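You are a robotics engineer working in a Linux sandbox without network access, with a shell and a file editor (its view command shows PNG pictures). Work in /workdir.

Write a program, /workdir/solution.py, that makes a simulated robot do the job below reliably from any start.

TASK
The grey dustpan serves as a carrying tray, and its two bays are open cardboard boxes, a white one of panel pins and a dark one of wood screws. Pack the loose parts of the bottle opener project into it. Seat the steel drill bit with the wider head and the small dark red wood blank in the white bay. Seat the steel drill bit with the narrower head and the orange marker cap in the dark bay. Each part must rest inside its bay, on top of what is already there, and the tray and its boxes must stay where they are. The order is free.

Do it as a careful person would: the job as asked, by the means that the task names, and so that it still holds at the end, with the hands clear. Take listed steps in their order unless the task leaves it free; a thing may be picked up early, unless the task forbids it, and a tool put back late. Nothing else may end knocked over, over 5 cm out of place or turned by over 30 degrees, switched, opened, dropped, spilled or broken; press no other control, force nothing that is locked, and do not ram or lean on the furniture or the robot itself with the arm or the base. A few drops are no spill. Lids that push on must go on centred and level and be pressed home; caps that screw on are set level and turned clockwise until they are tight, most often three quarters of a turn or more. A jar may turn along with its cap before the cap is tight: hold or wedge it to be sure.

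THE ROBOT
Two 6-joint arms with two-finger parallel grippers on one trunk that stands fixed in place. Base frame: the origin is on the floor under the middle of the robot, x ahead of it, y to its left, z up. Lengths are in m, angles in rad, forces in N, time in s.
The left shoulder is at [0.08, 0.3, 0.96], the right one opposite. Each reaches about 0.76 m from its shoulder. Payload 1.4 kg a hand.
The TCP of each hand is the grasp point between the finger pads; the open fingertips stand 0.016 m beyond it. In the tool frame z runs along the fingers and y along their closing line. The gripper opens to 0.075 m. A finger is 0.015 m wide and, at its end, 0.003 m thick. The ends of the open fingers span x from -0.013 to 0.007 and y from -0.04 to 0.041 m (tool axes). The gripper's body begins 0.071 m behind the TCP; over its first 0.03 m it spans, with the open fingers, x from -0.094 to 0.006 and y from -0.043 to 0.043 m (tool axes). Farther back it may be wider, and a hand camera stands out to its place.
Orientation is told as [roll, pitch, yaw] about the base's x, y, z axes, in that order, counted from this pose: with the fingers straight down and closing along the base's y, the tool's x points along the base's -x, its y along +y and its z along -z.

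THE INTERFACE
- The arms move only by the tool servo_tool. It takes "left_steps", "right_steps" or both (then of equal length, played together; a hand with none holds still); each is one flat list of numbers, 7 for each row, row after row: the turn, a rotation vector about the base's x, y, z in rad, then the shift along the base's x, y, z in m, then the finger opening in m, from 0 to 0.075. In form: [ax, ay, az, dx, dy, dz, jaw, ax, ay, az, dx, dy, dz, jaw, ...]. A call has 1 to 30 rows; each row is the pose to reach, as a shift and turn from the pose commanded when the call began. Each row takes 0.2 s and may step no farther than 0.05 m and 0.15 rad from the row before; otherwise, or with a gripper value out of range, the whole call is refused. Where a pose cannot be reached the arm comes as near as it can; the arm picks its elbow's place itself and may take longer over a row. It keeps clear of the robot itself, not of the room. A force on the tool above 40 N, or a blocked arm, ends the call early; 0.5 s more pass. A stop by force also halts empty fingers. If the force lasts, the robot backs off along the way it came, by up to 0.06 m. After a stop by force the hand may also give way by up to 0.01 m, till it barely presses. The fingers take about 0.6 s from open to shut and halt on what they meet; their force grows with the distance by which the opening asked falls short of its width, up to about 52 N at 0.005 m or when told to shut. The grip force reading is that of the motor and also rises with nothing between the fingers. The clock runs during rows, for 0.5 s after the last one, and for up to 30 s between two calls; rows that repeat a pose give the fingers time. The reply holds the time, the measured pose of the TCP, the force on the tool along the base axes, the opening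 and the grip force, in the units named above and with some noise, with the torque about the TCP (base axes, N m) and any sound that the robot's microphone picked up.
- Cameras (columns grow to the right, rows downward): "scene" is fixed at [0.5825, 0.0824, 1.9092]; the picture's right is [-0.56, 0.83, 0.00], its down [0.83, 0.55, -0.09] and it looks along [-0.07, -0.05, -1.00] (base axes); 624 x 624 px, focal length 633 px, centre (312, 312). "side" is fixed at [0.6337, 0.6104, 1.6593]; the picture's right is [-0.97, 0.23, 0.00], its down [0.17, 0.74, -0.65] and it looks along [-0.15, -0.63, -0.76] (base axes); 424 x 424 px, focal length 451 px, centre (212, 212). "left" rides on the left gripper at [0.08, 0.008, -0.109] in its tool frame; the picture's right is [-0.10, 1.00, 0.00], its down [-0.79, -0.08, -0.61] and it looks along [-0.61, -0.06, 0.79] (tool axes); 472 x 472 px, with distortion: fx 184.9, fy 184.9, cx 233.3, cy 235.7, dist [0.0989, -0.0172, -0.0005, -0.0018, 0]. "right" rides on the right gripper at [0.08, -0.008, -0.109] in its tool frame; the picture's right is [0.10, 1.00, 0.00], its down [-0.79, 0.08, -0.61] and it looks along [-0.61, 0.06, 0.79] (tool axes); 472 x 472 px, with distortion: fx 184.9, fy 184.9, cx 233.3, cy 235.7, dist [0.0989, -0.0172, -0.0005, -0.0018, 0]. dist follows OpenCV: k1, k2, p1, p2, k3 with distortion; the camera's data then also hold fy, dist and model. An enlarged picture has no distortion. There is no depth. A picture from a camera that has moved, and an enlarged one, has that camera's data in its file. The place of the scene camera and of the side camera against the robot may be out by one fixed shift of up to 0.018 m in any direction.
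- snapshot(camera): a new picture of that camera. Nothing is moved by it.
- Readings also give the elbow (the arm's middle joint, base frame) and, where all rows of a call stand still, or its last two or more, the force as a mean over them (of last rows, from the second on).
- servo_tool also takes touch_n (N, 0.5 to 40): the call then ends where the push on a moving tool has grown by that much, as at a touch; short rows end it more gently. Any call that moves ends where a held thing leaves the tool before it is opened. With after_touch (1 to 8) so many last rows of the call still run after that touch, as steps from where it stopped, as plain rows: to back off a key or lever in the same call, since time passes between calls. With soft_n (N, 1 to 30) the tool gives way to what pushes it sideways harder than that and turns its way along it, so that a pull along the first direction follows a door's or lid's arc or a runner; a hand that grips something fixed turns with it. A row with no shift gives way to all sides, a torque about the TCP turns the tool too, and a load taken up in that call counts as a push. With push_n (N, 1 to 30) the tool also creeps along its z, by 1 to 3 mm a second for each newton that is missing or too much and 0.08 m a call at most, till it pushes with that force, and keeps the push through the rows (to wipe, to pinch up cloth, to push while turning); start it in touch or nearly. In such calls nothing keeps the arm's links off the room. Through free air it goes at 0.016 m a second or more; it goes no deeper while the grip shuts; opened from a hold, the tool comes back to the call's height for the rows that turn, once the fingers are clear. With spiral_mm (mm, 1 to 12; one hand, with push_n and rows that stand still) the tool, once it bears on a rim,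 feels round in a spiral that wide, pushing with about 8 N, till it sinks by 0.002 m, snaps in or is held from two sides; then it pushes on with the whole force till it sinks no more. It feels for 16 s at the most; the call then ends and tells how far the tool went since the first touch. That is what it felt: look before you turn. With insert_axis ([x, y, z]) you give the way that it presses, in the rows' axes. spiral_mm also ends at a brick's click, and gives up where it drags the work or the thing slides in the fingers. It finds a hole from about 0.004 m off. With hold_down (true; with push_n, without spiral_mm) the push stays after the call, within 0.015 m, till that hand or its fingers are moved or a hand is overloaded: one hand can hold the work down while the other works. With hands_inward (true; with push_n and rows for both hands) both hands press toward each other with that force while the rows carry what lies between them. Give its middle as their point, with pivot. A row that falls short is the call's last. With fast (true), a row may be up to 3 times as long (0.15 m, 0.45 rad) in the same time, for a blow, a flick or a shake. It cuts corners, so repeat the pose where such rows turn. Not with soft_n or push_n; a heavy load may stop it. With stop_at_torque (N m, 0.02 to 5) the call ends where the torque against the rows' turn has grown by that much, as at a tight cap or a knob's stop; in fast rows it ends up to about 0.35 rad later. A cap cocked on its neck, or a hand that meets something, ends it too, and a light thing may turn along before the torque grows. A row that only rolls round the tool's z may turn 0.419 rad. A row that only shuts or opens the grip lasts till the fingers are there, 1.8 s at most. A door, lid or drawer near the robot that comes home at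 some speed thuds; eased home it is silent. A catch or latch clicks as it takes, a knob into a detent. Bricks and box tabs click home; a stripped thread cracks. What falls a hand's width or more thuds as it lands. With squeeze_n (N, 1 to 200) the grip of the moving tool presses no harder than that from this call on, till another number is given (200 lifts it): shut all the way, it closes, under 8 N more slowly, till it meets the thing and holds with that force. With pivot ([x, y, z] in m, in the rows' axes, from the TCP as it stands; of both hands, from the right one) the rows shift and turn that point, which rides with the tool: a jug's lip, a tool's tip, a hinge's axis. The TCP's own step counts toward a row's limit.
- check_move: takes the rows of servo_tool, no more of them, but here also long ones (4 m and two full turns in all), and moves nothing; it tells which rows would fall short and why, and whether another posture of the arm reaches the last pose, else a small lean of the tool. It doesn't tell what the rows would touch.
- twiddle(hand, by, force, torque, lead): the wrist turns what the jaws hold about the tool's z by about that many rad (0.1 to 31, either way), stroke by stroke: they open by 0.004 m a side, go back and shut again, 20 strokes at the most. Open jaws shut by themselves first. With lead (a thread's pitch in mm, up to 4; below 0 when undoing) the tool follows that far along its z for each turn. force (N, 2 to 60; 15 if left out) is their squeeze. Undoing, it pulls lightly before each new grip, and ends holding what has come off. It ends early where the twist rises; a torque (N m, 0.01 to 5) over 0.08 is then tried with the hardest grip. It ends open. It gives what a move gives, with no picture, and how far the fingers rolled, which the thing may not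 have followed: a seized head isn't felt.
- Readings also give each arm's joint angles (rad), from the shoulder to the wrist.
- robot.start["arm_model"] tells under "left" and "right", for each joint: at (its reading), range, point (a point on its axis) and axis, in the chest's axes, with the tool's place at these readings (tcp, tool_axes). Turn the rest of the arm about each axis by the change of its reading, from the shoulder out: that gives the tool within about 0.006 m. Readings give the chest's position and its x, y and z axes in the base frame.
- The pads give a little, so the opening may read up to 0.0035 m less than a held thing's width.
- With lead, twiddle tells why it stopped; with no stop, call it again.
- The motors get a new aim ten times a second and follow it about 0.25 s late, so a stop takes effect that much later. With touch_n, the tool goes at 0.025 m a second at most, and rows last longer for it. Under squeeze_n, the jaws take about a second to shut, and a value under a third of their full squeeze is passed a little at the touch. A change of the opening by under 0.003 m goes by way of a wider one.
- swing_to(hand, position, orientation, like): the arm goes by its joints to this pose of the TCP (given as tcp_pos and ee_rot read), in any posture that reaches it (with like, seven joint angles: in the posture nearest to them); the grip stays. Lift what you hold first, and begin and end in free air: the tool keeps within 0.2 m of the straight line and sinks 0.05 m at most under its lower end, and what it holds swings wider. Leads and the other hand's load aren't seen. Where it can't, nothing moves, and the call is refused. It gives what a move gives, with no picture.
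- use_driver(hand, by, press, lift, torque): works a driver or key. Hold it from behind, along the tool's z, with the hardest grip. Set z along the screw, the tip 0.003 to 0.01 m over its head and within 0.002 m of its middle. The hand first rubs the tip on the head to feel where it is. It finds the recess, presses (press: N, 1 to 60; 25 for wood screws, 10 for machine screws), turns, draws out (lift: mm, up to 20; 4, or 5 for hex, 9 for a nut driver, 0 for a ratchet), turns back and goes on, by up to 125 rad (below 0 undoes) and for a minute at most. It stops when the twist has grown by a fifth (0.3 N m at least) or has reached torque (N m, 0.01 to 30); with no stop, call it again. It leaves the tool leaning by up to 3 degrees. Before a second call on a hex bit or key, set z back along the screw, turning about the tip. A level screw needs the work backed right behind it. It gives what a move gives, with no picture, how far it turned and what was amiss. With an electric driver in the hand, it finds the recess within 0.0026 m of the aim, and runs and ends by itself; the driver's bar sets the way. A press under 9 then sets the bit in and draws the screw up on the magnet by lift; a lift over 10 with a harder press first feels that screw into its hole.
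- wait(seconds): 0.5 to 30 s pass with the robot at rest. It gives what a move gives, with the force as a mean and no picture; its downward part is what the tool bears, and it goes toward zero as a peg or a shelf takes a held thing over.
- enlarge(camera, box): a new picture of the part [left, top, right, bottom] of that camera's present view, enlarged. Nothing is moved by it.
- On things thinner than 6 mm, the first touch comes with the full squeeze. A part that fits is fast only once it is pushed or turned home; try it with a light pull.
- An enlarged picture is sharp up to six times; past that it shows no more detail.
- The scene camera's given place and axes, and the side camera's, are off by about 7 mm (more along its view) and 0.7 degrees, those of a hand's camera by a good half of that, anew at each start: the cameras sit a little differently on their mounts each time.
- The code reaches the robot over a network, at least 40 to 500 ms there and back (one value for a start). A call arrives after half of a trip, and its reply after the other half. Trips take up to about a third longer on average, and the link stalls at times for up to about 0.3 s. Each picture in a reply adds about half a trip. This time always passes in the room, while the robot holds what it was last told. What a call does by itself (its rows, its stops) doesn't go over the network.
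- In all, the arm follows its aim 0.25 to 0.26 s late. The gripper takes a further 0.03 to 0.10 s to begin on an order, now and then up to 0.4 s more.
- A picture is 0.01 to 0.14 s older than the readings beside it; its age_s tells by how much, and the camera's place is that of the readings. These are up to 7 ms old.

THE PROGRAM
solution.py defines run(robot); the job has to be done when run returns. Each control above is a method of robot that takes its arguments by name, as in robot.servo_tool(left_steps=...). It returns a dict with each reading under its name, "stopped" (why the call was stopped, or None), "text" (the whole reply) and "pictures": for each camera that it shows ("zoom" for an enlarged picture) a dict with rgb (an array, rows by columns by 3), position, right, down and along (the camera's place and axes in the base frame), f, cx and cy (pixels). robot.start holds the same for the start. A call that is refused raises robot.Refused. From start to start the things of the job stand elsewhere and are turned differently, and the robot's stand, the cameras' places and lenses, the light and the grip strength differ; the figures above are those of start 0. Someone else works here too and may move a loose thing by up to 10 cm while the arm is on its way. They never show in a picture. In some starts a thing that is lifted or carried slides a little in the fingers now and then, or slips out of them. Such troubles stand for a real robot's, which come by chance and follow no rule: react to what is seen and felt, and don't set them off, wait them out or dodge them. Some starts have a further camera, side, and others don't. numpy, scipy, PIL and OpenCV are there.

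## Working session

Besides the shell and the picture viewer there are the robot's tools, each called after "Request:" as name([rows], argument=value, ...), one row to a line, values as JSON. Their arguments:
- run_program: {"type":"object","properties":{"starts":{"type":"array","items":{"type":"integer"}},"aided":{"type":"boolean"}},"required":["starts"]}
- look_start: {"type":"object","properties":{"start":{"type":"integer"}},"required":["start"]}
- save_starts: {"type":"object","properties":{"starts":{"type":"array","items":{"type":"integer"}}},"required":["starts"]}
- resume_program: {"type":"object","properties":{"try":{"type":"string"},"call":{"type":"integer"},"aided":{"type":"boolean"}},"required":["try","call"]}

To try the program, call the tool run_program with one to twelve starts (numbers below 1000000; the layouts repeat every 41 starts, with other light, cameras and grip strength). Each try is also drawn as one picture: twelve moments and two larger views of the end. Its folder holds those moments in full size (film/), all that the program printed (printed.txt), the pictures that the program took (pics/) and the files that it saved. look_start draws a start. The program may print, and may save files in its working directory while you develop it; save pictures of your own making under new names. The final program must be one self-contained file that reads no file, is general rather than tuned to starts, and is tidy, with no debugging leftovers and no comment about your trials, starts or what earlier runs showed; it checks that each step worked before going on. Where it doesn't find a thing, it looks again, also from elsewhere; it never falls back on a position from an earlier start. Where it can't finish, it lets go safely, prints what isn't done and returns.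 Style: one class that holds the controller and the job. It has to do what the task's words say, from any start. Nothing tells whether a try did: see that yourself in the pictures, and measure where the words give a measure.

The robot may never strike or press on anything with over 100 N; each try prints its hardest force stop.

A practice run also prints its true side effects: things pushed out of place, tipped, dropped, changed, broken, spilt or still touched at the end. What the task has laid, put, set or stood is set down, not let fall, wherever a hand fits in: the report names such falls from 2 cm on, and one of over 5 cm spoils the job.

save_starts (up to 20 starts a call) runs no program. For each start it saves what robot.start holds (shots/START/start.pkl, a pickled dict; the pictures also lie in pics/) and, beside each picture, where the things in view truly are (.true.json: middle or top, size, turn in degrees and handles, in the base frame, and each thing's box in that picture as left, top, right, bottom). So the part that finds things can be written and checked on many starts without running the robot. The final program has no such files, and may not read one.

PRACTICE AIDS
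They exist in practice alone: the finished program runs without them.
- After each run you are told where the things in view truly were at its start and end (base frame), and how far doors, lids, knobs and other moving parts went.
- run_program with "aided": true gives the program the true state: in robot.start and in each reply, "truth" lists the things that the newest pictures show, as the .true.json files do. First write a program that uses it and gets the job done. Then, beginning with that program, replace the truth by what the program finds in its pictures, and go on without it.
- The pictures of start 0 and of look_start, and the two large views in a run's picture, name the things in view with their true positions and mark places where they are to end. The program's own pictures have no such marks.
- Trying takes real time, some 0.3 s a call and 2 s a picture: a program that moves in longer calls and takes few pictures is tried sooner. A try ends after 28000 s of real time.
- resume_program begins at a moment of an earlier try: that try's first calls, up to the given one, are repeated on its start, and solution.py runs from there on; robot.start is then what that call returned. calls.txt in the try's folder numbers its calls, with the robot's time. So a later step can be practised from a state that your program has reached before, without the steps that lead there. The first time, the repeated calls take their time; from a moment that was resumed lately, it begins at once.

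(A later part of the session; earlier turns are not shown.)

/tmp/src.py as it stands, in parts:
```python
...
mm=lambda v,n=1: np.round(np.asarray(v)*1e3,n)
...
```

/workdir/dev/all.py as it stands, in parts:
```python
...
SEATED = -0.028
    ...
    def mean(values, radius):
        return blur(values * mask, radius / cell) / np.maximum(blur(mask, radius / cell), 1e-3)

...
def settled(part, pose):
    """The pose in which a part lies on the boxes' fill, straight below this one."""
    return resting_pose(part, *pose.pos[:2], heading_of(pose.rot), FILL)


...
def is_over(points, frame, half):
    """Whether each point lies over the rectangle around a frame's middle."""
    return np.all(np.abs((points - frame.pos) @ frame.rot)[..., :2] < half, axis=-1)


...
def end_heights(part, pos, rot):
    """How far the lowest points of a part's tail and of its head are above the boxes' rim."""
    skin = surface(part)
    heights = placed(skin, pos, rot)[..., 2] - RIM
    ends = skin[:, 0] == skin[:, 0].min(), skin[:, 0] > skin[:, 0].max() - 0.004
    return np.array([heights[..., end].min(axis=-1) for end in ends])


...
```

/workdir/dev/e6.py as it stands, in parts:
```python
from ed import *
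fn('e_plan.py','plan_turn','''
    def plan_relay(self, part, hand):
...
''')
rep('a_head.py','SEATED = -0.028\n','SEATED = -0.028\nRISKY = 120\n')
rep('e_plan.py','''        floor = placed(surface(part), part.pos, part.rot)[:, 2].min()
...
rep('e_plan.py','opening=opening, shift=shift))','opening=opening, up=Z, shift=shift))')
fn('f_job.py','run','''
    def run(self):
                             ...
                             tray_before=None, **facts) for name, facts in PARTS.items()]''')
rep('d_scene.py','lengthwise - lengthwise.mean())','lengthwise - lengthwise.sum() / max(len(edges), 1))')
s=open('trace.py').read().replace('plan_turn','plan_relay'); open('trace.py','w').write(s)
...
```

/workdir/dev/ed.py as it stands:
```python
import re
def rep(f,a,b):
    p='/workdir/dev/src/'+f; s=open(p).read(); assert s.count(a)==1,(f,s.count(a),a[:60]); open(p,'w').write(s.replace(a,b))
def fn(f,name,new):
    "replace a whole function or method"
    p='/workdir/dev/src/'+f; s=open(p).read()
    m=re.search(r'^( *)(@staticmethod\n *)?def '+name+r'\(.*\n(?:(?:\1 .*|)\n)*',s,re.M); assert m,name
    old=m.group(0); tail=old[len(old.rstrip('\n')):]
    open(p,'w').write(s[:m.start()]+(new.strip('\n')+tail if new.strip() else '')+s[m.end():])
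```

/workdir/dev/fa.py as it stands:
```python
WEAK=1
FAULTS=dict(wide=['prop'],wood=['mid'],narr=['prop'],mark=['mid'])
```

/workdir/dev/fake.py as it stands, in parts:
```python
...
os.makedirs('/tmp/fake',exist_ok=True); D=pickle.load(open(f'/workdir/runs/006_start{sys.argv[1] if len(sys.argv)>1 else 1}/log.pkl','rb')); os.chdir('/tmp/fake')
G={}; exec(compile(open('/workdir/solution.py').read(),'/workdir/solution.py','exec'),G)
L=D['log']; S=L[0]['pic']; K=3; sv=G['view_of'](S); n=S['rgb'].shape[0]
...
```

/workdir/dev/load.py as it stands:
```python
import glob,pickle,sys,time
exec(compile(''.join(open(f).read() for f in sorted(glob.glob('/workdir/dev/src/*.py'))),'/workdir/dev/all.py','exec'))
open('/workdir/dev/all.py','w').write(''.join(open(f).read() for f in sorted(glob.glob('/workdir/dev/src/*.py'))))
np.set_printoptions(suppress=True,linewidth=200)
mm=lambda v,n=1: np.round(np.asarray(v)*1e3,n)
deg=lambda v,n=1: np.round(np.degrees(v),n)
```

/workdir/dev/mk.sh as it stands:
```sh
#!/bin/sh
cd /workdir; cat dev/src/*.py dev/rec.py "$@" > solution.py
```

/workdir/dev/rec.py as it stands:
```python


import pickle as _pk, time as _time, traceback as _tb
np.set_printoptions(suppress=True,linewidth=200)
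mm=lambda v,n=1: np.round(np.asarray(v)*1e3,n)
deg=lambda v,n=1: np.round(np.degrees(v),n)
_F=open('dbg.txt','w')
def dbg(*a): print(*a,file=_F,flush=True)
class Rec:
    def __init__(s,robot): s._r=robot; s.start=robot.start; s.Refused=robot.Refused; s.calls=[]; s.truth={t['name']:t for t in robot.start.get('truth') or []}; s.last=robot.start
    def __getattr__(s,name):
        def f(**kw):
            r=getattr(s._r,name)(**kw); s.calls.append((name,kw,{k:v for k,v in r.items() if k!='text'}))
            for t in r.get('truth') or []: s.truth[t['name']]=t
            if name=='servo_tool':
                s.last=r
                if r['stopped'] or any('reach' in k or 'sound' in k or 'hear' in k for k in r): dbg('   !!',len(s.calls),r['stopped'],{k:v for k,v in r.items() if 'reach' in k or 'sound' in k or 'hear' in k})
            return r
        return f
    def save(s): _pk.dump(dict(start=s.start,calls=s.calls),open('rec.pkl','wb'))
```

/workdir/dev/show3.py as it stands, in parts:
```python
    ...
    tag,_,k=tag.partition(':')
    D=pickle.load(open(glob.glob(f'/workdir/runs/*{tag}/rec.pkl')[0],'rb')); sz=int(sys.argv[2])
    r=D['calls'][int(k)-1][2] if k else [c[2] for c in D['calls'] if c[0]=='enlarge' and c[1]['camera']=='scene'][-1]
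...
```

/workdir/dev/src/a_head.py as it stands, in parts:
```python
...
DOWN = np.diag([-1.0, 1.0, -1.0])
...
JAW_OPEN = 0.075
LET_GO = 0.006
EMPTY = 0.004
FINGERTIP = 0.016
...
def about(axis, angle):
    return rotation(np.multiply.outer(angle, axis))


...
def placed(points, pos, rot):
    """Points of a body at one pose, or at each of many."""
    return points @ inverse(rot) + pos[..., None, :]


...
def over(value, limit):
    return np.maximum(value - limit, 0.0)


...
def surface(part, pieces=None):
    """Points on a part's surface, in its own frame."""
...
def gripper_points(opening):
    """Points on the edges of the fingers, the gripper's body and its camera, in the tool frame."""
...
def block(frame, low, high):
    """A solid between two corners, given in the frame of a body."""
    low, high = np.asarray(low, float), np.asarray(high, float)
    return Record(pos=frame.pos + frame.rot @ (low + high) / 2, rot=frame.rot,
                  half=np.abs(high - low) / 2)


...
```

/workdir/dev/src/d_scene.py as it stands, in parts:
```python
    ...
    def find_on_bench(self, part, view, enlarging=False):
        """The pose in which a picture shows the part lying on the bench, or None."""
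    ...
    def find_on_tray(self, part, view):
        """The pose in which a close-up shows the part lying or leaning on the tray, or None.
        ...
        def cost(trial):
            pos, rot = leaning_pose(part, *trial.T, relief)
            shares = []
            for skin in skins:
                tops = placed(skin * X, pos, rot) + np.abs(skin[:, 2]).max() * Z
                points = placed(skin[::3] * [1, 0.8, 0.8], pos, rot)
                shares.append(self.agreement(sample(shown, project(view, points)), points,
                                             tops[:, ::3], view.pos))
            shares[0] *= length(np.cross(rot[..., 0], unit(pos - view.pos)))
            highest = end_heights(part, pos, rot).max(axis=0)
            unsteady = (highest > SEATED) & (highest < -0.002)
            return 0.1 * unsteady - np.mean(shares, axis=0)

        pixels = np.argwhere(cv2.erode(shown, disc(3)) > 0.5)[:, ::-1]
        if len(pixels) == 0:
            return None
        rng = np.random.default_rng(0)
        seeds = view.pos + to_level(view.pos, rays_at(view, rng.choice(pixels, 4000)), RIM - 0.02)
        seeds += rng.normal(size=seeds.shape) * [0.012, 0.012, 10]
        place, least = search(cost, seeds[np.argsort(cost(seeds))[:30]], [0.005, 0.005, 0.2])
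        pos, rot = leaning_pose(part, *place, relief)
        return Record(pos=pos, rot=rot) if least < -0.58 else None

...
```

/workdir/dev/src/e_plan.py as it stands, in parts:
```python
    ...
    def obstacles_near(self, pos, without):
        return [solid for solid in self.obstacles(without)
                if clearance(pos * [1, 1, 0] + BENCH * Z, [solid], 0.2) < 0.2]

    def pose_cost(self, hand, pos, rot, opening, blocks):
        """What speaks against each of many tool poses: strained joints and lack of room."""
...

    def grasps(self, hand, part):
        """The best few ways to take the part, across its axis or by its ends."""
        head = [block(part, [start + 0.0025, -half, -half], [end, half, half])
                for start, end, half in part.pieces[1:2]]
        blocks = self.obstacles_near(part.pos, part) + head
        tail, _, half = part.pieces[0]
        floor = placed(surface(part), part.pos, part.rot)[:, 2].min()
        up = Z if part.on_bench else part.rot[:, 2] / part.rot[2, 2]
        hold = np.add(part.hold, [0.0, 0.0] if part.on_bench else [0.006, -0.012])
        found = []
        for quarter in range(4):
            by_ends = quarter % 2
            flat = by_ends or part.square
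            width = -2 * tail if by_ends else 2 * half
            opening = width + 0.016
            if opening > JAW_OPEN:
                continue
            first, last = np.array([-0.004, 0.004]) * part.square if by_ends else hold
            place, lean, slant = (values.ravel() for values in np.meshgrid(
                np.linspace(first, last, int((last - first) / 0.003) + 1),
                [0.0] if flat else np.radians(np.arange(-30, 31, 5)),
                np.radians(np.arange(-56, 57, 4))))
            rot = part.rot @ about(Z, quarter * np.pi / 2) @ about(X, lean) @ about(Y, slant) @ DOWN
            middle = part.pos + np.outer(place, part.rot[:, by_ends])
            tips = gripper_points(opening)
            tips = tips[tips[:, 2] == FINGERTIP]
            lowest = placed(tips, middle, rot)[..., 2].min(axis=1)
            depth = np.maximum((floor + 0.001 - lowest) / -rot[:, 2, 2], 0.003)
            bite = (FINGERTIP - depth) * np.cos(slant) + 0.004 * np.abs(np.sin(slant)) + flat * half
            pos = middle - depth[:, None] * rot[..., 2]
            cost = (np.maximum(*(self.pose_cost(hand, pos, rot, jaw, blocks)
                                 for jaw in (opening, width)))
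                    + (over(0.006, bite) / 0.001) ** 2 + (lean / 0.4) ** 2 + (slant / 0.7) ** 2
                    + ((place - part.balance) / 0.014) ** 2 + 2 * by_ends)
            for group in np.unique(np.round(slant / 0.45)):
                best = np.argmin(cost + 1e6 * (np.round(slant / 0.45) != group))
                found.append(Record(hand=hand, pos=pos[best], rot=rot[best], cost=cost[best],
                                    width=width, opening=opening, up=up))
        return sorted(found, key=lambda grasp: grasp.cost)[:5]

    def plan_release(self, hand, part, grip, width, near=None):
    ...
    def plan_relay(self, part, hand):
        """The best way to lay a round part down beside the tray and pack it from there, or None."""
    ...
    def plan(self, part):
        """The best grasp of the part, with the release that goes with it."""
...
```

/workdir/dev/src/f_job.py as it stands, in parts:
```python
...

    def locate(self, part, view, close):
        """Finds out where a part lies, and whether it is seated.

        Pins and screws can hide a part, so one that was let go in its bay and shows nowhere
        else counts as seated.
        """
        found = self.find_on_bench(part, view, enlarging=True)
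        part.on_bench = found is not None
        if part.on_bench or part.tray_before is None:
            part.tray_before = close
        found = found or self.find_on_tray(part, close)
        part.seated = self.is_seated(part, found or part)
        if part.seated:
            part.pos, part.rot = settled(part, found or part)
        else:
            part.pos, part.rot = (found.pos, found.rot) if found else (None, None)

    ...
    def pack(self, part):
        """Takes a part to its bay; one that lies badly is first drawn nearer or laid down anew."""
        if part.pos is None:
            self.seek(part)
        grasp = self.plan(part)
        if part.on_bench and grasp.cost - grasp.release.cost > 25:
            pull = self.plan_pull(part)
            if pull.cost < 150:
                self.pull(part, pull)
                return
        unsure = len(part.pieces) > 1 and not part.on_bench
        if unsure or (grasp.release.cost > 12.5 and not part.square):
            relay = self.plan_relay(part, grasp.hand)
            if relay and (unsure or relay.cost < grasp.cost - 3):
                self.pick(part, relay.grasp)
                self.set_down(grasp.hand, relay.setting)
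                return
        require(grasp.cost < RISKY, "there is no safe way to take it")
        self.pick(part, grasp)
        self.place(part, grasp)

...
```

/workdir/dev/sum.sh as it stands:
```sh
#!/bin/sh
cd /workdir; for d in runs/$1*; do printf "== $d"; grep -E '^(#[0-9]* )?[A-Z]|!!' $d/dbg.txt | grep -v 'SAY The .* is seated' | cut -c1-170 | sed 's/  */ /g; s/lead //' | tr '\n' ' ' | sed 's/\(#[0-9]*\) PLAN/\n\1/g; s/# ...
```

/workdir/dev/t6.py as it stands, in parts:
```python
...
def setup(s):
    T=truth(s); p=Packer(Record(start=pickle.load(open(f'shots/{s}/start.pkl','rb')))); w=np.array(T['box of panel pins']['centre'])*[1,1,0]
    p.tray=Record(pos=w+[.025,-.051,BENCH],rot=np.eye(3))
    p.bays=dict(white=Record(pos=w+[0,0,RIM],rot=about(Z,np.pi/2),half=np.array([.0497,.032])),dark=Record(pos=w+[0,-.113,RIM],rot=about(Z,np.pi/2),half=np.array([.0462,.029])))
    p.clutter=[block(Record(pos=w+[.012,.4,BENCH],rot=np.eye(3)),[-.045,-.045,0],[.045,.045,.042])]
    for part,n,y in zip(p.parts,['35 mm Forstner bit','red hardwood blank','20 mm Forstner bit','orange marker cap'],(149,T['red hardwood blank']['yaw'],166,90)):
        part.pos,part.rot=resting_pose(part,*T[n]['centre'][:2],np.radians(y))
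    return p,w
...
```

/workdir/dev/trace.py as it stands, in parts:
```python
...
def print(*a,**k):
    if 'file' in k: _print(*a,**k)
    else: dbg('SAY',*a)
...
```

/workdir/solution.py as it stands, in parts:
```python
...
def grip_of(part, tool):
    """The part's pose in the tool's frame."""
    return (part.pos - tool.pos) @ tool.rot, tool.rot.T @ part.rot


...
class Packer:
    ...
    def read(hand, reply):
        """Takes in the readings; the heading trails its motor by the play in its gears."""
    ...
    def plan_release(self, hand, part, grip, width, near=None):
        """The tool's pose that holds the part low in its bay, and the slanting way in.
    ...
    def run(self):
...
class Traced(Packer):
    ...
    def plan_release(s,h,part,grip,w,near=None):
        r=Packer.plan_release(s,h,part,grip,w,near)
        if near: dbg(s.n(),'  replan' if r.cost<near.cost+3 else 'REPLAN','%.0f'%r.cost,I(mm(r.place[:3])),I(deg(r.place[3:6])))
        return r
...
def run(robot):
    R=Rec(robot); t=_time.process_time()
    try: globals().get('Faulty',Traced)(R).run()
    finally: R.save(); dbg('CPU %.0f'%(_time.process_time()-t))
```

```bash
cd /workdir/dev && python - <<'E'
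from ed import *
rep('d_scene.py','''            highest = end_heights(part, pos, rot).max(axis=0)
            unsteady = (highest > SEATED) & (highest < -0.002)
            return 0.1 * unsteady - np.mean(shares, axis=0)
''','''            tail, head = end_heights(part, pos, rot)
            unlikely = (tail > SEATED) | ((head > SEATED) & (head < -0.002))
            return 0.12 * unlikely - np.mean(shares, axis=0)
''')
E
grep -n "unlikely" src/*.py; time python t51.py
```

```text
src/d_scene.py:174:            unlikely = (tail > SEATED) | ((head > SEATED) & (head < -0.002))
src/d_scene.py:175:            return 0.12 * unlikely - np.mean(shares, axis=0)
015/10 wide 0.64  [-2.  1. -1.] 66.0 63
018/42 wide 0.61  [5. 9. 4.] 132.0 132
018/42 narr 0.65  [-2.  4.  2.] 132.0 133
018/46 wide 0.70  [-3.  7. 10.] 138.0 134
018/46 narr 0.73  [0. 1. 2.] 132.0 133
018/50 wide 0.71  [-1.  6. 10.] 138.0 134
018/50 narr 0.68  [-0.  1.  2.] 132.0 133
021/130 wide 0.82  [-4.  4. -2.] 69.0 63
021/89 wide 0.76  [-1.  3. -8.] 75.0 63
021/94 wide 0.84  [-0.  3. -0.] 63.0 60
025/207 wide 0.70  [-4. -8. 10.] 138.0 135
025/207 narr 0.72  [-2.  3.  2.] 132.0 133
025/208 wide 0.66  [-6. -2.  8.] 138.0 133
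025/208 narr 0.76  [-3.  0.  1.] 132.0 134
025/209 wide 0.73  [-3. -1.  4.] 138.0 134
025/209 narr 0.62  [-2.  2.  2.] 126.0 127
025/211 wide 0.76  [-2.  1.  4.] 138.0 134
025/211 narr 0.76  [-3. -1.  2.] 132.0 133
false [0.49, 0.45, 0.4, 0.37, 0.36, 0.36, 0.33, 0.3] right [0.54, 0.49, 0.45, 0.44, 0.43] 60
real	1m20.110s
user	1m27.967s
sys	0m7.913s
```

```bash
cd /workdir/dev && python - <<'E'
from ed import *
rep('d_scene.py','least < -0.58','least < -0.55')
fn('f_job.py','locate','''
    def locate(self, part, view, close):
        """Finds out where a part lies, and whether it is seated."""
        found = self.find_on_bench(part, view, enlarging=True)
        part.on_bench = found is not None
        if part.on_bench or part.tray_before is None:
            part.tray_before = close
        found = found or self.find_on_tray(part, close)
        part.seated = self.is_seated(part, found)
        if part.seated:
            part.pos, part.rot = settled(part, found or part)
        else:
            part.pos, part.rot = (found.pos, found.rot) if found else (None, None)
''')
fn('f_job.py','is_seated','''
    def is_seated(self, part, found):
        """Whether a part is in its bay, a long one with neither end on the rim.

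        Pins and screws can hide a part, so one that was last over its bay and is found nowhere
        counts as seated.
        """
        bay, pos = self.bays[part.bay], (found or part).pos
        long = len(part.pieces) > 1
        propped = found and long and end_heights(part, pos, found.rot).max() > SEATED
        return pos is not None and is_over(pos, bay, bay.half) and not propped
''')
rep('f_job.py','''        if unsure or (grasp.release.cost > 12.5 and not part.square):
''','''        awkward = grasp.release.cost > 12.5 and not part.square and part.tries < 3
        if unsure or awkward:
''')
E
cat t6.py t46.py
```

```text
exec(open('dev/load.py').read())
sys.path.insert(0,'dev'); from lay import truth
I=lambda v:'['+' '.join('%d'%round(x) for x in np.ravel(v))+']'
def desc(p,h,part,g):
    r=g.release; bay=p.bays[part.bay]; gp,gr=grip_of(part,g); pos=r.pos+r.rot@gp; rot=r.rot@gr
    pts=placed(surface(part),pos,rot); pts=pts+over(RIM,pts[:,2:])*r.up; m=(bay.half-CARD-np.abs(((pts-bay.pos)@bay.rot)[:,:2])).min(0)
    room=clearance(placed(gripper_points(g.width+LET_GO),r.pos,r.rot),p.obstacles(part)).min()
    rest=placed(part.balance*X[None],*resting_pose(part,0,0,0,FILL))[0,2]
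    J=lambda t:I(joints_for(h,t.pos,t.rot)[[2,3,5]]*100)
    return f"{part.name[:4]} {h.name[0]}{mm(g.width):.0f} gc {g.cost-r.cost:.0f} t{deg(np.arccos(-g.rot[2,2])):.0f} grip {I(mm(gp)[::2])} {J(g)} | rc {r.cost:.0f} {I(mm(r.place[:3]))} {I(deg(r.place[3:6]))} s{r.place[6]:.2f} {J(r)} marg {I(mm(m))} room {mm(room):.0f} drop {mm(pos[2]+part.balance*rot[2,0]-rest):.0f}",pos,rot
def setup(s):
    T=truth(s); p=Packer(Record(start=pickle.load(open(f'shots/{s}/start.pkl','rb')))); w=np.array(T['box of panel pins']['centre'])*[1,1,0]
    p.tray=Record(pos=w+[.025,-.051,BENCH],rot=np.eye(3))
    p.bays=dict(white=Record(pos=w+[0,0,RIM],rot=about(Z,np.pi/2),half=np.array([.0497,.032])),dark=Record(pos=w+[0,-.113,RIM],rot=about(Z,np.pi/2),half=np.array([.0462,.029])))
    p.clutter=[block(Record(pos=w+[.012,.4,BENCH],rot=np.eye(3)),[-.045,-.045,0],[.045,.045,.042])]
    for part,n,y in zip(p.parts,['35 mm Forstner bit','red hardwood blank','20 mm Forstner bit','orange marker cap'],(149,T['red hardwood blank']['yaw'],166,90)):
        part.pos,part.rot=resting_pose(part,*T[n]['centre'][:2],np.radians(y))
    return p,w
if __name__=='__main__':
  for s in map(int,sys.argv[1:]):
    p,w=setup(s); print('start',s,w[:2])
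    for part in p.parts:
        t=time.time(); g=p.plan(part); c=g.cost-g.release.cost; g.release=p.plan_release(g.hand,part,grip_of(part,g),g.width,g.release); g.cost=c+g.release.cost
        d,pos,rot=desc(p,g.hand,part,g); print('  ',d,'%.0fs'%(time.time()-t))
        part.pos,part.rot=resting_pose(part,*pos[:2],np.arctan2(rot[1,0],rot[0,0]),FILL)
import sys; sys.path.insert(0,'dev')
from t6 import *
seen=set()
for s in range(20):
    p,w=setup(s)
    if tuple(w) in seen: continue
    seen.add(tuple(w))
    if len(seen)%2!=int(sys.argv[1]): continue
    part=p.parts[int(sys.argv[2])]; g=p.plan(part); c=g.cost-g.release.cost; g.release=p.plan_release(g.hand,part,grip_of(part,g),g.width,g.release); g.cost=c+g.release.cost
    gp,gr=grip_of(part,g); print(w[:2],desc(p,g.hand,part,g)[0],'sl',I(deg(np.arcsin(gr[2,0]))),'at',I(mm(((PINCH-gp)@gr)[0])))
```

```bash
cd /workdir && cp -r dev/src dev/src_026 && cat > dev/t60.py <<'E'
import sys; sys.path.insert(0,'dev')
from t6 import *
for s in map(int,sys.argv[1:]):
  for i in (0,2):
    for sg in (1,-1):
        p,w=setup(s); part=p.parts[i]; bay=p.bays[part.bay]
        if i: p.parts[0].pos=p.parts[1].pos=None
        part.pos=bay.pos*[1,1,0]+[0,sg*(.024 if i==0 else .026),.943]; part.rot=about(Z,sg*np.pi/2+.1)@about(Y,-np.radians(44)); part.on_bench=False
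        t=time.time(); g=p.plan(part); out=[]
        for h in p.hands:
            r=p.plan_relay(part,h); out.append(h.name[0]+' '+' '.join('%d/%d'%(mm(x.width),x.cost) for x in p.grasps(h,part))+' relay '+(r and 'w%d %d %d'%(mm(r.grasp.width),r.grasp.cost,r.cost) or '-'))
        print(w[:2],part.name[:4],sg,g.hand.name[0],'w%d %d %d'%(mm(g.width),g.cost-g.release.cost,g.release.cost),'|',' | '.join(out),flush=True)
E
cd dev && python - <<'E'
from ed import *
fn('e_plan.py','grasps','''
    def grasps(self, hand, part):
        """The best few ways to take the part: across its axis, by its ends or by its head."""
        blocks = self.obstacles_near(part.pos, part)
        (tail, _, half), *heads = part.pieces[:2]
        skirted = blocks + [block(part, [start + 0.0025, -wide, -wide], [end, wide, wide])
                            for start, end, wide in heads]
        span = np.add(part.hold, [0.0, 0.0] if part.on_bench else [0.006, -0.012])
        holds = [Record(by_ends=0, width=2 * half, span=span, blocks=skirted),
                 Record(by_ends=1, width=-2 * tail, span=np.array([-0.004, 0.004]) * part.square,
                        blocks=blocks)]
        holds += [Record(by_ends=0, width=2 * wide, span=[(start + end) / 2] * 2, blocks=blocks)
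                  for start, end, wide in heads if not part.on_bench]
        found = [grasp for hold in holds if hold.width + SPARE < JAW_OPEN for way in (0, np.pi)
                 for grasp in self.grasps_at(hand, part, hold, way + hold.by_ends * np.pi / 2)]
        return sorted(found, key=lambda grasp: grasp.cost)[:5]

    def grasps_at(self, hand, part, hold, yaw):
        """The best grasps at one kind of hold, one for each range of the fingers' slant."""
        flat, (first, last), opening = hold.by_ends or part.square, hold.span, hold.width + SPARE
        place, lean, slant = (values.ravel() for values in np.meshgrid(
            np.linspace(first, last, int((last - first) / 0.003) + 1),
            [0.0] if flat else np.radians(np.arange(-30, 31, 5)),
            np.radians(np.arange(-56, 57, 4))))
        rot = part.rot @ about(Z, yaw) @ about(X, lean) @ about(Y, slant) @ DOWN
        middle = part.pos + np.outer(place, part.rot[:, hold.by_ends])
        points = gripper_points(opening)
        lowest = placed(points[points[:, 2] == FINGERTIP], middle, rot)[..., 2].min(axis=1)
        floor = placed(surface(part), part.pos, part.rot)[:, 2].min()
        depth = np.maximum((floor + 0.001 - lowest) / -rot[:, 2, 2], 0.003)
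        bite = ((FINGERTIP - depth) * np.cos(slant) + 0.004 * np.abs(np.sin(slant))
                + flat * part.pieces[0][2])
        pos = middle - depth[:, None] * rot[..., 2]
        up = Z if part.on_bench or first > part.hold[1] else part.rot[:, 2] / part.rot[2, 2]
        cost = (np.maximum(*(self.pose_cost(hand, pos, rot, jaw, hold.blocks)
                             for jaw in (opening, hold.width)))
                + (over(0.006, bite) / 0.001) ** 2 + (lean / 0.4) ** 2 + (slant / 0.7) ** 2
                + ((place - part.balance) / 0.014) ** 2 + 2 * hold.by_ends)
        groups = np.round(slant / 0.45)
        chosen = [np.argmin(cost + 1e6 * (groups != group)) for group in np.unique(groups)]
        return [Record(hand=hand, pos=pos[best], rot=rot[best], cost=cost[best], up=up,
                       width=hold.width, opening=opening) for best in chosen]
''')
rep('a_head.py','LET_GO = 0.006\n','SPARE = 0.016\nLET_GO = 0.006\n')
E
cd /workdir; (python dev/t60.py 4 2 > /tmp/a.txt 2>&1 &  python dev/t60.py 7 3 > /tmp/b.txt 2>&1; wait); cat /tmp/a.txt /tmp/b.txt
```

```text
[0.62 0.  ] wide 1 r w35 100 7 | l 35/6420 10/6421 35/6992 35/7020 10/7177 relay - | r 35/100 35/102 10/114 10/223 10/1105 relay w35 102 20
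[0.62 0.  ] wide -1 l w35 15 6 | l 35/15 10/65 10/83 35/191 35/2978 relay w35 15 9 | r 10/6954 10/6964 10/6969 35/7021 35/7041 relay -
[0.62 0.  ] narr 1 r w20 12 5 | l 20/9010 10/9289 20/10439 20/10485 10/10869 relay - | r 20/12 20/64 10/110 10/132 20/144 relay -
[0.62 0.  ] narr -1 r w20 10 5 | l 20/359 10/547 10/831 10/3001 20/3006 relay - | r 20/10 20/43 20/68 10/119 10/128 relay w20 10 8
[0.57 0.05] wide 1 l w35 24 7 | l 35/24 35/50 10/105 35/116 10/145 relay - | r 35/60 35/79 10/94 10/121 10/219 relay w35 60 14
[0.57 0.05] wide -1 l w35 3 5 | l 35/3 10/11 10/37 35/69 10/98 relay w35 3 6 | r 10/5604 35/5740 35/5833 35/5847 10/5854 relay -
[0.57 0.05] narr 1 r w20 6 4 | l 20/4804 10/4989 20/6276 20/6314 10/6614 relay - | r 20/6 10/29 20/33 10/35 20/41 relay -
[0.57 0.05] narr -1 r w20 9 4 | l 20/59 20/72 10/100 10/118 10/3001 relay - | r 20/9 20/14 20/52 20/52 10/70 relay w20 9 8
[ 0.67 -0.05] wide 1 r w35 125 13 | l 35/10264 10/10410 35/11027 35/11065 10/11332 relay - | r 35/125 10/241 35/353 10/435 10/1741 relay -
[ 0.67 -0.05] wide -1 l w35 281 12 | l 35/281 10/604 10/764 35/3002 10/3003 relay - | r 35/8131 10/8168 10/8180 35/8197 35/8245 relay -
[ 0.67 -0.05] narr 1 r w20 38 5 | l 20/13146 10/13542 20/14736 20/14793 10/15277 relay - | r 20/38 20/90 10/140 10/175 10/282 relay -
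[ 0.67 -0.05] narr -1 r w20 646 6 | l 10/3307 10/4216 10/6451 20/6465 20/6729 relay - | r 20/646 10/3002 10/3002 20/3008 20/3743 relay -
[0.52 0.1 ] wide 1 l w10 7 4 | l 10/7 35/10 35/11 35/20 10/81 relay w35 10 7 | r 35/60 35/79 10/91 10/120 10/155 relay w35 60 13
[0.52 0.1 ] wide -1 l w35 3 4 | l 35/3 10/5 35/23 10/25 10/30 relay w35 3 6 | r 10/4088 35/4103 35/5068 35/5101 10/5281 relay -
[0.52 0.1 ] narr 1 r w10 0 4 | l 20/36 20/68 10/69 20/82 10/149 relay - | r 10/0 20/5 20/14 10/34 20/35 relay -
[0.52 0.1 ] narr -1 l w10 1 4 | l 10/1 20/6 20/11 20/15 10/81 relay - | r 20/9 20/14 10/28 20/38 20/48 relay w20 9 8
```

```bash
cd /workdir && printf "WEAK=1\nFAULTS=dict(wide=['prop'],narr=['prop'])\n" > dev/fa.py && dev/mk.sh dev/trace.py dev/faults.py dev/fa.py
```

```text
(no output)
```

Request:
run_program(starts=[207,209,211,208], aided=true)

```text
start 207: the program ran to its end; ended at 472 s after 309 calls; force stops 0; side effects: none; picture: runs/027_start207/film.png
truly, at the start (base frame, m): 35 mm Forstner bit middle [0.538, 0.208, 0.912], turned -90.0 degrees; box of panel pins middle [0.57, 0.05, 0.93], turned -90.0 degrees; red hardwood blank middle [0.507, 0.314, 0.91], turned 59.0 degrees; 20 mm Forstner bit middle [0.583, -0.181, 0.908], turned -90.0 degrees; box of wood screws middle [0.57, -0.063, 0.93], turned -90.0 degrees; orange marker cap middle [0.471, -0.206, 0.906], turned 0.0 degrees; black marker cap middle [0.532, -0.374, 0.907], turned -167.0 degrees; black marker middle [0.546, -0.432, 0.906], turned -167.0 degrees; wax tin middle [0.582, 0.45, 0.916], turned -90.0 degrees; wax tin lid middle [0.582, 0.45, 0.931], turned -90.0 degrees; top tool unit drawer middle [0.659, -0.31, 0.779], slid to 0.0 (shut 0.0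, open 0.475); dustpan middle [0.532, -0.001, 0.932], turned 0.0 degrees; right finish cupboard door middle [0.461, 0.171, 0.511], turned to 0.0 degrees (shut 0.0, open 108.0); second tool unit drawer middle [0.659, -0.31, 0.635], slid to 0.0 (shut 0.0, open 0.475)
truly, at the end (base frame, m): 35 mm Forstner bit middle [0.565, 0.058, 0.919], turned 146.0 degrees; box of panel pins middle [0.571, 0.052, 0.93], turned -91.0 degrees; red hardwood blank middle [0.59, 0.064, 0.918], turned -94.0 degrees; 20 mm Forstner bit middle [0.57, -0.063, 0.915], turned 166.0 degrees; box of wood screws middle [0.57, -0.063, 0.93], turned -90.0 degrees; orange marker cap middle [0.586, -0.07, 0.914], turned 0.0 degrees; black marker cap middle [0.532, -0.374, 0.907], turned -167.0 degrees; black marker middle [0.546, -0.432, 0.906], turned -167.0 degrees; wax tin lid middle [0.582, 0.45, 0.931], turned -90.0 degrees; wax tin middle [0.582, 0.45, 0.916], turned -90.0 degrees; cotton rag middle [0.595, 0.658, 0.901], its own corners [[0.482, 0.747, 0.901], [0.504, 0.551, 0.901], [0.701, 0.572, 0.901], [0.679, 0.768, 0.901]], 100% lying open; top tool unit drawer middle [0.659, -0.31, 0.779], slid to 0.0 (shut 0.0, open 0.475)
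truly, parts that move: top tool unit drawer slides from 0 (shut) to 475 (open) mm: 0 at the start, 0 to 0 on the way, 0 at the end; right finish cupboard door turns from 0 (shut) to 108 (open) degrees: 0 at the start, 0 to 0 on the way, 0 at the end; second tool unit drawer slides from 0 (shut) to 475 (open) mm: 0 at the start, 0 to 0 on the way, 0 at the end

start 209: the program ran to its end; ended at 389 s after 292 calls; force stops 0; side effects: none; picture: runs/027_start209/film.png
truly, at the start (base frame, m): 35 mm Forstner bit middle [0.588, 0.158, 0.912], turned -90.0 degrees; box of panel pins middle [0.62, 0.0, 0.93], turned -90.0 degrees; red hardwood blank middle [0.583, 0.267, 0.91], turned 76.0 degrees; 20 mm Forstner bit middle [0.633, -0.231, 0.908], turned -90.0 degrees; box of wood screws middle [0.62, -0.113, 0.93], turned -90.0 degrees; orange marker cap middle [0.521, -0.256, 0.906], turned 0.0 degrees; black marker cap middle [0.582, -0.424, 0.907], turned -167.0 degrees; wax tin middle [0.632, 0.4, 0.916], turned -90.0 degrees; wax tin lid middle [0.632, 0.4, 0.931], turned -90.0 degrees; black marker middle [0.596, -0.482, 0.906], turned -167.0 degrees; dustpan middle [0.582, -0.051, 0.932], turned 0.0 degrees; top tool unit drawer middle [0.709, -0.36, 0.779], slid to 0.0 (shut 0.0, open 0.475); cotton rag middle [0.645, 0.608, 0.901], its own corners [[0.532, 0.697, 0.901], [0.554, 0.501, 0.901], [0.751, 0.522, 0.901], [0.729, 0.718, 0.901]], 100% lying open; second tool unit drawer middle [0.709, -0.36, 0.635], slid to 0.0 (shut 0.0, open 0.475); left finish cupboard door middle [0.511, 0.459, 0.511], turned to 0.0 degrees (shut 0.0, open 108.0); right finish cupboard door middle [0.511, 0.121, 0.511], turned to 0.0 degrees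 (shut 0.0, open 108.0)
truly, at the end (base frame, m): 35 mm Forstner bit middle [0.609, -0.005, 0.918], turned -171.0 degrees; box of panel pins middle [0.62, 0.001, 0.93], turned -90.0 degrees; red hardwood blank middle [0.627, -0.009, 0.932], turned 93.0 degrees; 20 mm Forstner bit middle [0.631, -0.133, 0.941], turned 135.0 degrees; box of wood screws middle [0.62, -0.113, 0.93], turned -90.0 degrees; orange marker cap middle [0.612, -0.113, 0.913], turned -3.0 degrees; black marker cap middle [0.582, -0.424, 0.907], turned -167.0 degrees; black marker middle [0.596, -0.482, 0.906], turned -167.0 degrees; wax tin lid middle [0.632, 0.4, 0.931], turned -90.0 degrees; wax tin middle [0.632, 0.4, 0.916], turned -90.0 degrees; cotton rag middle [0.645, 0.608, 0.901], its own corners [[0.532, 0.697, 0.901], [0.554, 0.501, 0.901], [0.751, 0.522, 0.901], [0.729, 0.718, 0.901]], 100% lying open
truly, parts that move: top tool unit drawer slides from 0 (shut) to 475 (open) mm: 0 at the start, 0 to 0 on the way, 0 at the end; second tool unit drawer slides from 0 (shut) to 475 (open) mm: 0 at the start, 0 to 0 on the way, 0 at the end; left finish cupboard door turns from 0 (shut) to 108 (open) degrees: 0 at the start, 0 to 0 on the way, 0 at the end; right finish cupboard door turns from 0 (shut) to 108 (open) degrees: 0 at the start, 0 to 0 on the way, 0 at the end

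start 211: the program ran to its end; ended at 593 s after 376 calls; force stops 0; side effects: none; picture: runs/027_start211/film.png
truly, at the start (base frame, m): 35 mm Forstner bit middle [0.588, 0.208, 0.912], turned -90.0 degrees; box of panel pins middle [0.62, 0.05, 0.93], turned -90.0 degrees; red hardwood blank middle [0.677, 0.355, 0.91], turned -24.0 degrees; 20 mm Forstner bit middle [0.633, -0.181, 0.908], turned -90.0 degrees; box of wood screws middle [0.62, -0.063, 0.93], turned -90.0 degrees; orange marker cap middle [0.521, -0.206, 0.906], turned 0.0 degrees; black marker cap middle [0.582, -0.374, 0.907], turned -167.0 degrees; black marker middle [0.596, -0.432, 0.906], turned -167.0 degrees; wax tin middle [0.632, 0.45, 0.916], turned -90.0 degrees; wax tin lid middle [0.632, 0.45, 0.931], turned -90.0 degrees; top tool unit drawer middle [0.709, -0.31, 0.779], slid to 0.0 (shut 0.0, open 0.475); dustpan middle [0.582, -0.001, 0.932], turned 0.0 degrees; second tool unit drawer middle [0.709, -0.31, 0.635], slid to 0.0 (shut 0.0, open 0.475); right finish cupboard door middle [0.511, 0.171, 0.511], turned to 0.0 degrees (shut 0.0, open 108.0); cotton rag middle [0.645, 0.658, 0.901], its own corners [[0.532, 0.747, 0.901], [0.554, 0.551, 0.901], [0.751, 0.572, 0.901], [0.729, 0.768, 0.901]], 100% lying open; left finish cupboard door middle [0.511, 0.509, 0.511], turned to 0.0 degrees (shut 0.0, open 108.0)
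truly, at the end (base frame, m): 35 mm Forstner bit middle [0.621, 0.057, 0.919], turned 168.0 degrees; box of panel pins middle [0.622, 0.051, 0.93], turned -91.0 degrees; red hardwood blank middle [0.639, 0.065, 0.922], turned -91.0 degrees; 20 mm Forstner bit middle [0.621, -0.083, 0.941], turned 174.0 degrees; box of wood screws middle [0.62, -0.063, 0.93], turned -90.0 degrees; orange marker cap middle [0.634, -0.044, 0.913], turned -153.0 degrees; black marker cap middle [0.582, -0.374, 0.907], turned -167.0 degrees; black marker middle [0.596, -0.432, 0.906], turned -167.0 degrees; wax tin lid middle [0.632, 0.45, 0.931], turned -90.0 degrees; wax tin middle [0.632, 0.45, 0.916], turned -90.0 degrees
truly, parts that move: top tool unit drawer slides from 0 (shut) to 475 (open) mm: 0 at the start, 0 to 0 on the way, 0 at the end; second tool unit drawer slides from 0 (shut) to 475 (open) mm: 0 at the start, 0 to 0 on the way, 0 at the end; right finish cupboard door turns from 0 (shut) to 108 (open) degrees: 0 at the start, 0 to 0 on the way, 0 at the end; left finish cupboard door turns from 0 (shut) to 108 (open) degrees: 0 at the start, 0 to 0 on the way, 0 at the end

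start 208: the program ran to its end; ended at 728 s after 436 calls; force stops 0; side effects: none; picture: runs/027_start208/film.png
truly, at the start (base frame, m): 35 mm Forstner bit middle [0.488, 0.258, 0.912], turned -90.0 degrees; box of panel pins middle [0.52, 0.1, 0.93], turned -90.0 degrees; red hardwood blank middle [0.698, 0.268, 0.91], turned 26.0 degrees; 20 mm Forstner bit middle [0.533, -0.131, 0.908], turned -90.0 degrees; box of wood screws middle [0.52, -0.013, 0.93], turned -90.0 degrees; orange marker cap middle [0.421, -0.156, 0.906], turned 0.0 degrees; black marker cap middle [0.482, -0.324, 0.907], turned -167.0 degrees; black marker middle [0.496, -0.382, 0.906], turned -167.0 degrees; wax tin middle [0.532, 0.5, 0.916], turned -90.0 degrees; wax tin lid middle [0.532, 0.5, 0.931], turned -90.0 degrees; top tool unit drawer middle [0.609, -0.26, 0.779], slid to 0.0 (shut 0.0, open 0.475); dustpan middle [0.482, 0.049, 0.932], turned 0.0 degrees; second tool unit drawer middle [0.609, -0.26, 0.635], slid to 0.0 (shut 0.0, open 0.475); right finish cupboard door middle [0.411, 0.221, 0.511], turned to 0.0 degrees (shut 0.0, open 108.0)
truly, at the end (base frame, m): 35 mm Forstner bit middle [0.513, 0.107, 0.919], turned 158.0 degrees; box of panel pins middle [0.52, 0.1, 0.93], turned -90.0 degrees; red hardwood blank middle [0.536, 0.122, 0.918], turned -80.0 degrees; 20 mm Forstner bit middle [0.522, -0.006, 0.914], turned 160.0 degrees; box of wood screws middle [0.52, -0.014, 0.93], turned -90.0 degrees; orange marker cap middle [0.543, -0.006, 0.915], turned 0.0 degrees; black marker cap middle [0.482, -0.324, 0.907], turned -167.0 degrees; black marker middle [0.496, -0.382, 0.906], turned -167.0 degrees; wax tin lid middle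 [0.532, 0.5, 0.931], turned -90.0 degrees; wax tin middle [0.532, 0.5, 0.916], turned -90.0 degrees; top tool unit drawer middle [0.609, -0.26, 0.779], slid to 0.0 (shut 0.0, open 0.475); dustpan middle [0.482, 0.049, 0.932], turned 0.0 degrees; cotton rag middle [0.545, 0.708, 0.901], its own corners [[0.432, 0.797, 0.901], [0.454, 0.601, 0.901], [0.651, 0.622, 0.901], [0.629, 0.818, 0.901]], 100% lying open
truly, parts that move: top tool unit drawer slides from 0 (shut) to 475 (open) mm: 0 at the start, 0 to 0 on the way, 0 at the end; second tool unit drawer slides from 0 (shut) to 475 (open) mm: 0 at the start, 0 to 0 on the way, 0 at the end; right finish cupboard door turns from 0 (shut) to 108 (open) degrees: 0 at the start, 0 to 0 on the way, 0 at the end
```

```bash
cd /workdir && dev/sum.sh 027 | grep -v -E '^#[0-9]+ (wood|mark)' | cut -c1-400 | head -70
```

```text
== runs/027_start207
#42 wide [-32 158 912]t99 l w10 1 6 tilt [11] [7 -8 -12] [168 -29 28] #72 FAULT prop #83 LEAD [4 -18 20] #84 BLOCKED 12 [11.6] [1 -6 5] [4 -22 951]t122 LETGO [4 -22 951]t122 [1 -23 942]t134 #94 FOUND wide False [-3 -32 952] t138 [1 -23 942]t134 
#97 wide [1 -23 942]t134 l w35 2 6 tilt [62] [7 4 -17] [190 -34 -8] #97 TURN 7[39 10 6][-69 166 -58] #100 NO SIGHT l #127 LEAD [-2 0 19] #128 BLOCKED 13 [3.7] [-1 -1 6] [-83 162 915]t94 LETGO [-83 162 915]t94 [-76 165 912]t99 #135 FOUND wide True [-80 161 913] t99 [-76 165 912]t99 
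#138 wide [-76 165 912]t99 l w10 1 6 tilt [38] [7 -2 -16] [184 -34 -1] LETGO [6 10 938]t120 [5 7 919]t100 SEATED [3 8 920] [5 7 919]t100 
#228 narr [13 -118 908]t94 r w10 1 5 tilt [36] [6 -7 -18] [172 -30 30] #251 FAULT prop #260 LEAD [4 -1 22] #261 BLOCKED 10 [12.0] [3 2 6] [10 -8 947]t121 LETGO [10 -8 947]t121 [4 -7 939]t130 SEATED [8 -11 915] [2 -1 915]t94 
== runs/027_start208
#42 wide [-32 158 912]t99 l w10 1 5 tilt [6] [6 -1 -16] [180 -31 6] #68 FAULT prop #76 LEAD [-2 -7 21] #77 BLOCKED 9 [13.5] [-1 -3 8] [5 -19 949]t121 LETGO [5 -19 949]t121 [5 -23 941]t133 #87 FOUND wide False [-1 -22 946] t138 [5 -23 941]t133 
#90 wide [5 -23 941]t133 l w35 1 4 tilt [56] [7 -5 -18] [170 -31 7] #90 TURN 6[32 27 82][-42 186 -52] LETGO [-76 146 913]t98 [-76 145 912]t99 #135 FOUND wide True [-75 146 913] t99 [-76 145 912]t99 
#138 wide [-76 145 912]t99 l w10 1 5 tilt [38] [7 2 -18] [177 -30 0] #163 SLID 0.59 7.0 [7] [37 159 1004]t112 #170 SLID 0.48 3.5 [4] [6 -1 1001]t116 LETGO [0 8 943]t116 [-1 8 919]t100 SEATED [-2 6 920] [-1 8 919]t100 
#251 narr [13 -118 908]t94 r w10 1 5 tilt [36] [6 -5 -19] [172 -30 27] #279 FAULT prop #286 LEAD [2 -13 22] #287 BLOCKED 8 [13.7] [0 -5 8] [4 -19 947]t121 LETGO [4 -19 947]t121 [2 -21 942]t134 #297 FOUND narr False [0 -21 943] t132 [2 -21 942]t134 
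#298 narr [2 -21 942]t134 l w10 3 4 tilt [44] [7 -3 -20] [165 -28 -1] #298 TURN None #322 SLID 0.35 5.6 [6] [-1 -23 970]t133 #325 SLID 0.39 2.8 [3] [77 158 1008]t125 #330 SLID 0.22 9.6 [-8] [6 -5 992]t127 SAY Setback (narrow drill bit): how it sits in the fingers isn't to be seen #338 LEAD [9 14 21] #339 BLOCKED 7 [51.8] [3 4 6] [16 13 983]t119  !! 340 None {'heard': 'thud'} LETGO [16 13 983]t119 
#350 narr [15 12 940]t56 l w10 77 21 tilt [34] [-3 -2 -14] [161 18 -10] #350 TURN None LETGO [5 0 941]t66 [3 9 914]t94 SEATED [1 -3 915] [3 9 914]t94 
== runs/027_start209
#42 wide [-32 158 912]t99 l w10 3 11 tilt [30] [-4 -4 -3] [10 -22 -46] #66 FAULT prop #77 LEAD [5 -8 27] #78 BLOCKED 12 [9.9] [3 -4 9] [6 11 961]t112 LETGO [6 11 961]t112 [-10 5 953]t121 SEATED [2 14 920] [-5 -9 919]t100 
#142 narr [13 -118 908]t94 r w10 1 7 tilt [36] [5 -9 -15] [173 -30 36] #166 FAULT prop #175 LEAD [6 -4 22] #176 BLOCKED 10 [7.0] [2 -1 7] [15 -17 947]t121 LETGO [15 -17 947]t121 [11 -20 941]t133 #186 FOUND narr False [9 -22 943] t132 [11 -20 941]t133 
#187 narr [11 -20 941]t133 l w10 544 65 tilt [64] [0 0 6] [167 -22 13] #187 TURN None SAY Setback (narrow drill bit): there is no safe way to take it #193 FOUND narr False [9 -22 943] t132 [11 -20 941]t133 
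#194 narr [11 -20 941]t133 l w10 540 65 tilt [64] [0 0 6] [167 -22 13] #194 TURN None SAY Setback (narrow drill bit): there is no safe way to take it #200 FOUND narr False [8 -22 943] t132 [11 -20 941]t133 
#201 narr [11 -20 941]t133 l w10 541 65 tilt [64] [0 0 6] [167 -22 13] #201 TURN None SAY Setback (narrow drill bit): there is no safe way to take it #207 FOUND narr False [9 -22 943] t132 [11 -20 941]t133 
#208 narr [11 -20 941]t133 l w10 660 58 tilt [68] [0 -3 4] [162 -14 18] #208 TURN None SAY Setback (narrow drill bit): there is no safe way to take it #214 FOUND narr False [9 -22 943] t132 [11 -20 941]t133 
#215 narr [11 -20 941]t133 l w10 546 65 tilt [64] [0 0 6] [167 -22 13] #215 TURN None SAY Setback (narrow drill bit): there is no safe way to take it #221 FOUND narr False [9 -22 943] t132 [11 -20 941]t133 
#222 narr [11 -20 941]t133 l w10 540 65 tilt [64] [0 0 6] [167 -22 13] #222 TURN None SAY Setback (narrow drill bit): there is no safe way to take it #228 FOUND narr False [9 -22 943] t132 [11 -20 941]t133 
#229 narr [11 -20 941]t133 l w10 659 58 tilt [68] [0 -3 4] [162 -14 18] #229 TURN None SAY Setback (narrow drill bit): there is no safe way to take it #235 FOUND narr False [9 -22 943] t132 [11 -20 941]t133 
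#236 narr [11 -20 941]t133 l w10 548 65 tilt [64] [0 0 6] [167 -22 13] #236 TURN None SAY Setback (narrow drill bit): there is no safe way to take it #242 FOUND narr False [9 -22 943] t132 [11 -20 941]t133 
#243 narr [11 -20 941]t133 l w20 589 32 tilt [75] [1 -2 -1] [156 -24 14] #243 TURN None SAY Setback (narrow drill bit): there is no safe way to take it #249 FOUND narr False [9 -22 943] t132 [11 -20 941]t133 
== runs/027_start211
#43 wide [-32 158 912]t99 l w10 2 6 tilt [20] [6 -6 -12] [163 -25 48] #66 FAULT prop #73 LEAD [1 -17 11] #74 BLOCKED 8 [19.1] [0 -6 3] [5 -24 956]t114 LETGO [5 -24 956]t114 [-1 -23 941]t134 #84 FOUND wide False [-4 -24 946] t138 [-1 -23 941]t134 
#87 wide [-1 -23 941]t134 l w35 2 5 tilt [73] [6 5 -15] [194 -33 -2] #87 TURN 7[25 34 61][-39 182 -52] #90 NO SIGHT l #94 NO SIGHT l LETGO [-70 145 914]t95 [-74 143 912]t99 #127 FOUND wide True [-79 145 913] t99 [-74 143 912]t99 
#130 wide [-74 143 912]t99 l w10 2 5 tilt [22] [6 -8 -14] [168 -28 21] #148 SLID 0.59 3.9 [5] [59 190 1000]t112 #158 SLID 0.59 4.4 [4] [15 -4 988]t114 LETGO [12 5 939]t118 [9 5 919]t99 SEATED [8 7 920] [9 5 919]t99 
#227 narr [13 -118 908]t94 r w10 2 7 tilt [32] [4 -6 -13] [168 -26 40] #250 FAULT prop #262 LEAD [10 1 25] #263 BLOCKED 13 [8.8] [3 0 8] [10 -17 948]t119 LETGO [10 -17 948]t119 [2 -20 941]t133 #273 FOUND narr False [0 -23 943] t132 [2 -20 941]t133 
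#274 narr [2 -20 941]t133 l w10 160 19 tilt [64] [2 -5 -3] [164 -18 21] #274 TURN None SAY Setback (narrow drill bit): there is no safe way to take it #280 FOUND narr False [0 -23 943] t132 [2 -20 941]t133 
#281 narr [2 -20 941]t133 l w10 151 19 tilt [64] [2 -5 -3] [164 -18 21] #281 TURN None SAY Setback (narrow drill bit): there is no safe way to take it #287 FOUND narr False [0 -23 943] t132 [2 -20 941]t133 
#288 narr [2 -20 941]t133 l w10 186 37 tilt [59] [0 -2 -4] [156 8 34] #288 TURN None SAY Setback (narrow drill bit): there is no safe way to take it #294 FOUND narr False [0 -23 943] t132 [2 -20 941]t133 
#295 narr [2 -20 941]t133 l w10 156 19 tilt [64] [2 -5 -3] [164 -18 21] #295 TURN None SAY Setback (narrow drill bit): there is no safe way to take it #301 FOUND narr False [0 -23 943] t132 [2 -20 941]t133 
#302 narr [2 -20 941]t133 l w10 158 19 tilt [64] [2 -5 -3] [164 -18 21] #302 TURN None SAY Setback (narrow drill bit): there is no safe way to take it #308 FOUND narr False [0 -23 943] t132 [2 -20 941]t133 
#309 narr [2 -20 941]t133 l w10 161 19 tilt [64] [2 -5 -3] [164 -18 21] #309 TURN None SAY Setback (narrow drill bit): there is no safe way to take it #315 FOUND narr False [0 -23 943] t132 [2 -20 941]t133 
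#316 narr [2 -20 941]t133 l w10 184 20 tilt [63] [2 -3 -3] [158 -14 28] #316 TURN None SAY Setback (narrow drill bit): there is no safe way to take it #322 FOUND narr False [0 -22 943] t132 [2 -20 941]t133 
#323 narr [2 -20 941]t133 l w10 143 19 tilt [64] [2 -5 -3] [164 -18 21] #323 TURN None SAY Setback (narrow drill bit): there is no safe way to take it #329 FOUND narr False [0 -23 943] t132 [2 -20 941]t133 
#330 narr [2 -20 941]t133 l w10 170 19 tilt [64] [2 -5 -3] [164 -18 21] #330 TURN None SAY Setback (narrow drill bit): there is no safe way to take it #336 FOUND narr False [0 -23 943] t132 [2 -20 941]t133 
```

```bash
cd /workdir/dev && cat > replay.py <<'E'
"replay(tag, upto): the controller's state after that many recorded calls"
import pickle,glob,os,sys
class Done(BaseException): pass
class Replayer:
    class Refused(Exception): pass
    def __init__(s,D,upto): s.start=D['start']; s.C=D['calls'][:upto]; s.i=0
    def __getattr__(s,name):
        def f(**kw):
            if s.i>=len(s.C): raise Done
            n,k,r=s.C[s.i]; s.i+=1; assert n==name,(s.i,n,name); return r
        return f
def replay(tag,upto,src='/workdir/solution.py'):
    D=pickle.load(open(glob.glob(f'/workdir/runs/*{tag}/rec.pkl')[0],'rb')); G={}; cwd=os.getcwd(); os.chdir('/tmp'); exec(open(src).read(),G); os.chdir(cwd)
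    P=G.get('Faulty',G['Traced'])(G['Rec'](Replayer(D,upto)))
    try: P.run()
    except Done: pass
    return P,G
E
python - <<'E'
from replay import *
P,G=replay('027_start209',187); globals().update(G)
part=P.parts[2]; h=P.hands[1]
print(part.pos,part.rot[:,0],P.bays['dark'].pos,P.tray.pos)
for b in P.clutter: print(mm(b.pos,0),mm(b.half,0))
for g in P.grasps(h,part): print(mm(g.width),g.cost,P.plan_release(h,part,grip_of(part,g),g.width).cost)
P.clutter=[]
print([(mm(g.width),g.cost) for g in P.grasps(h,part)])
E
```

```text
(no output)
```

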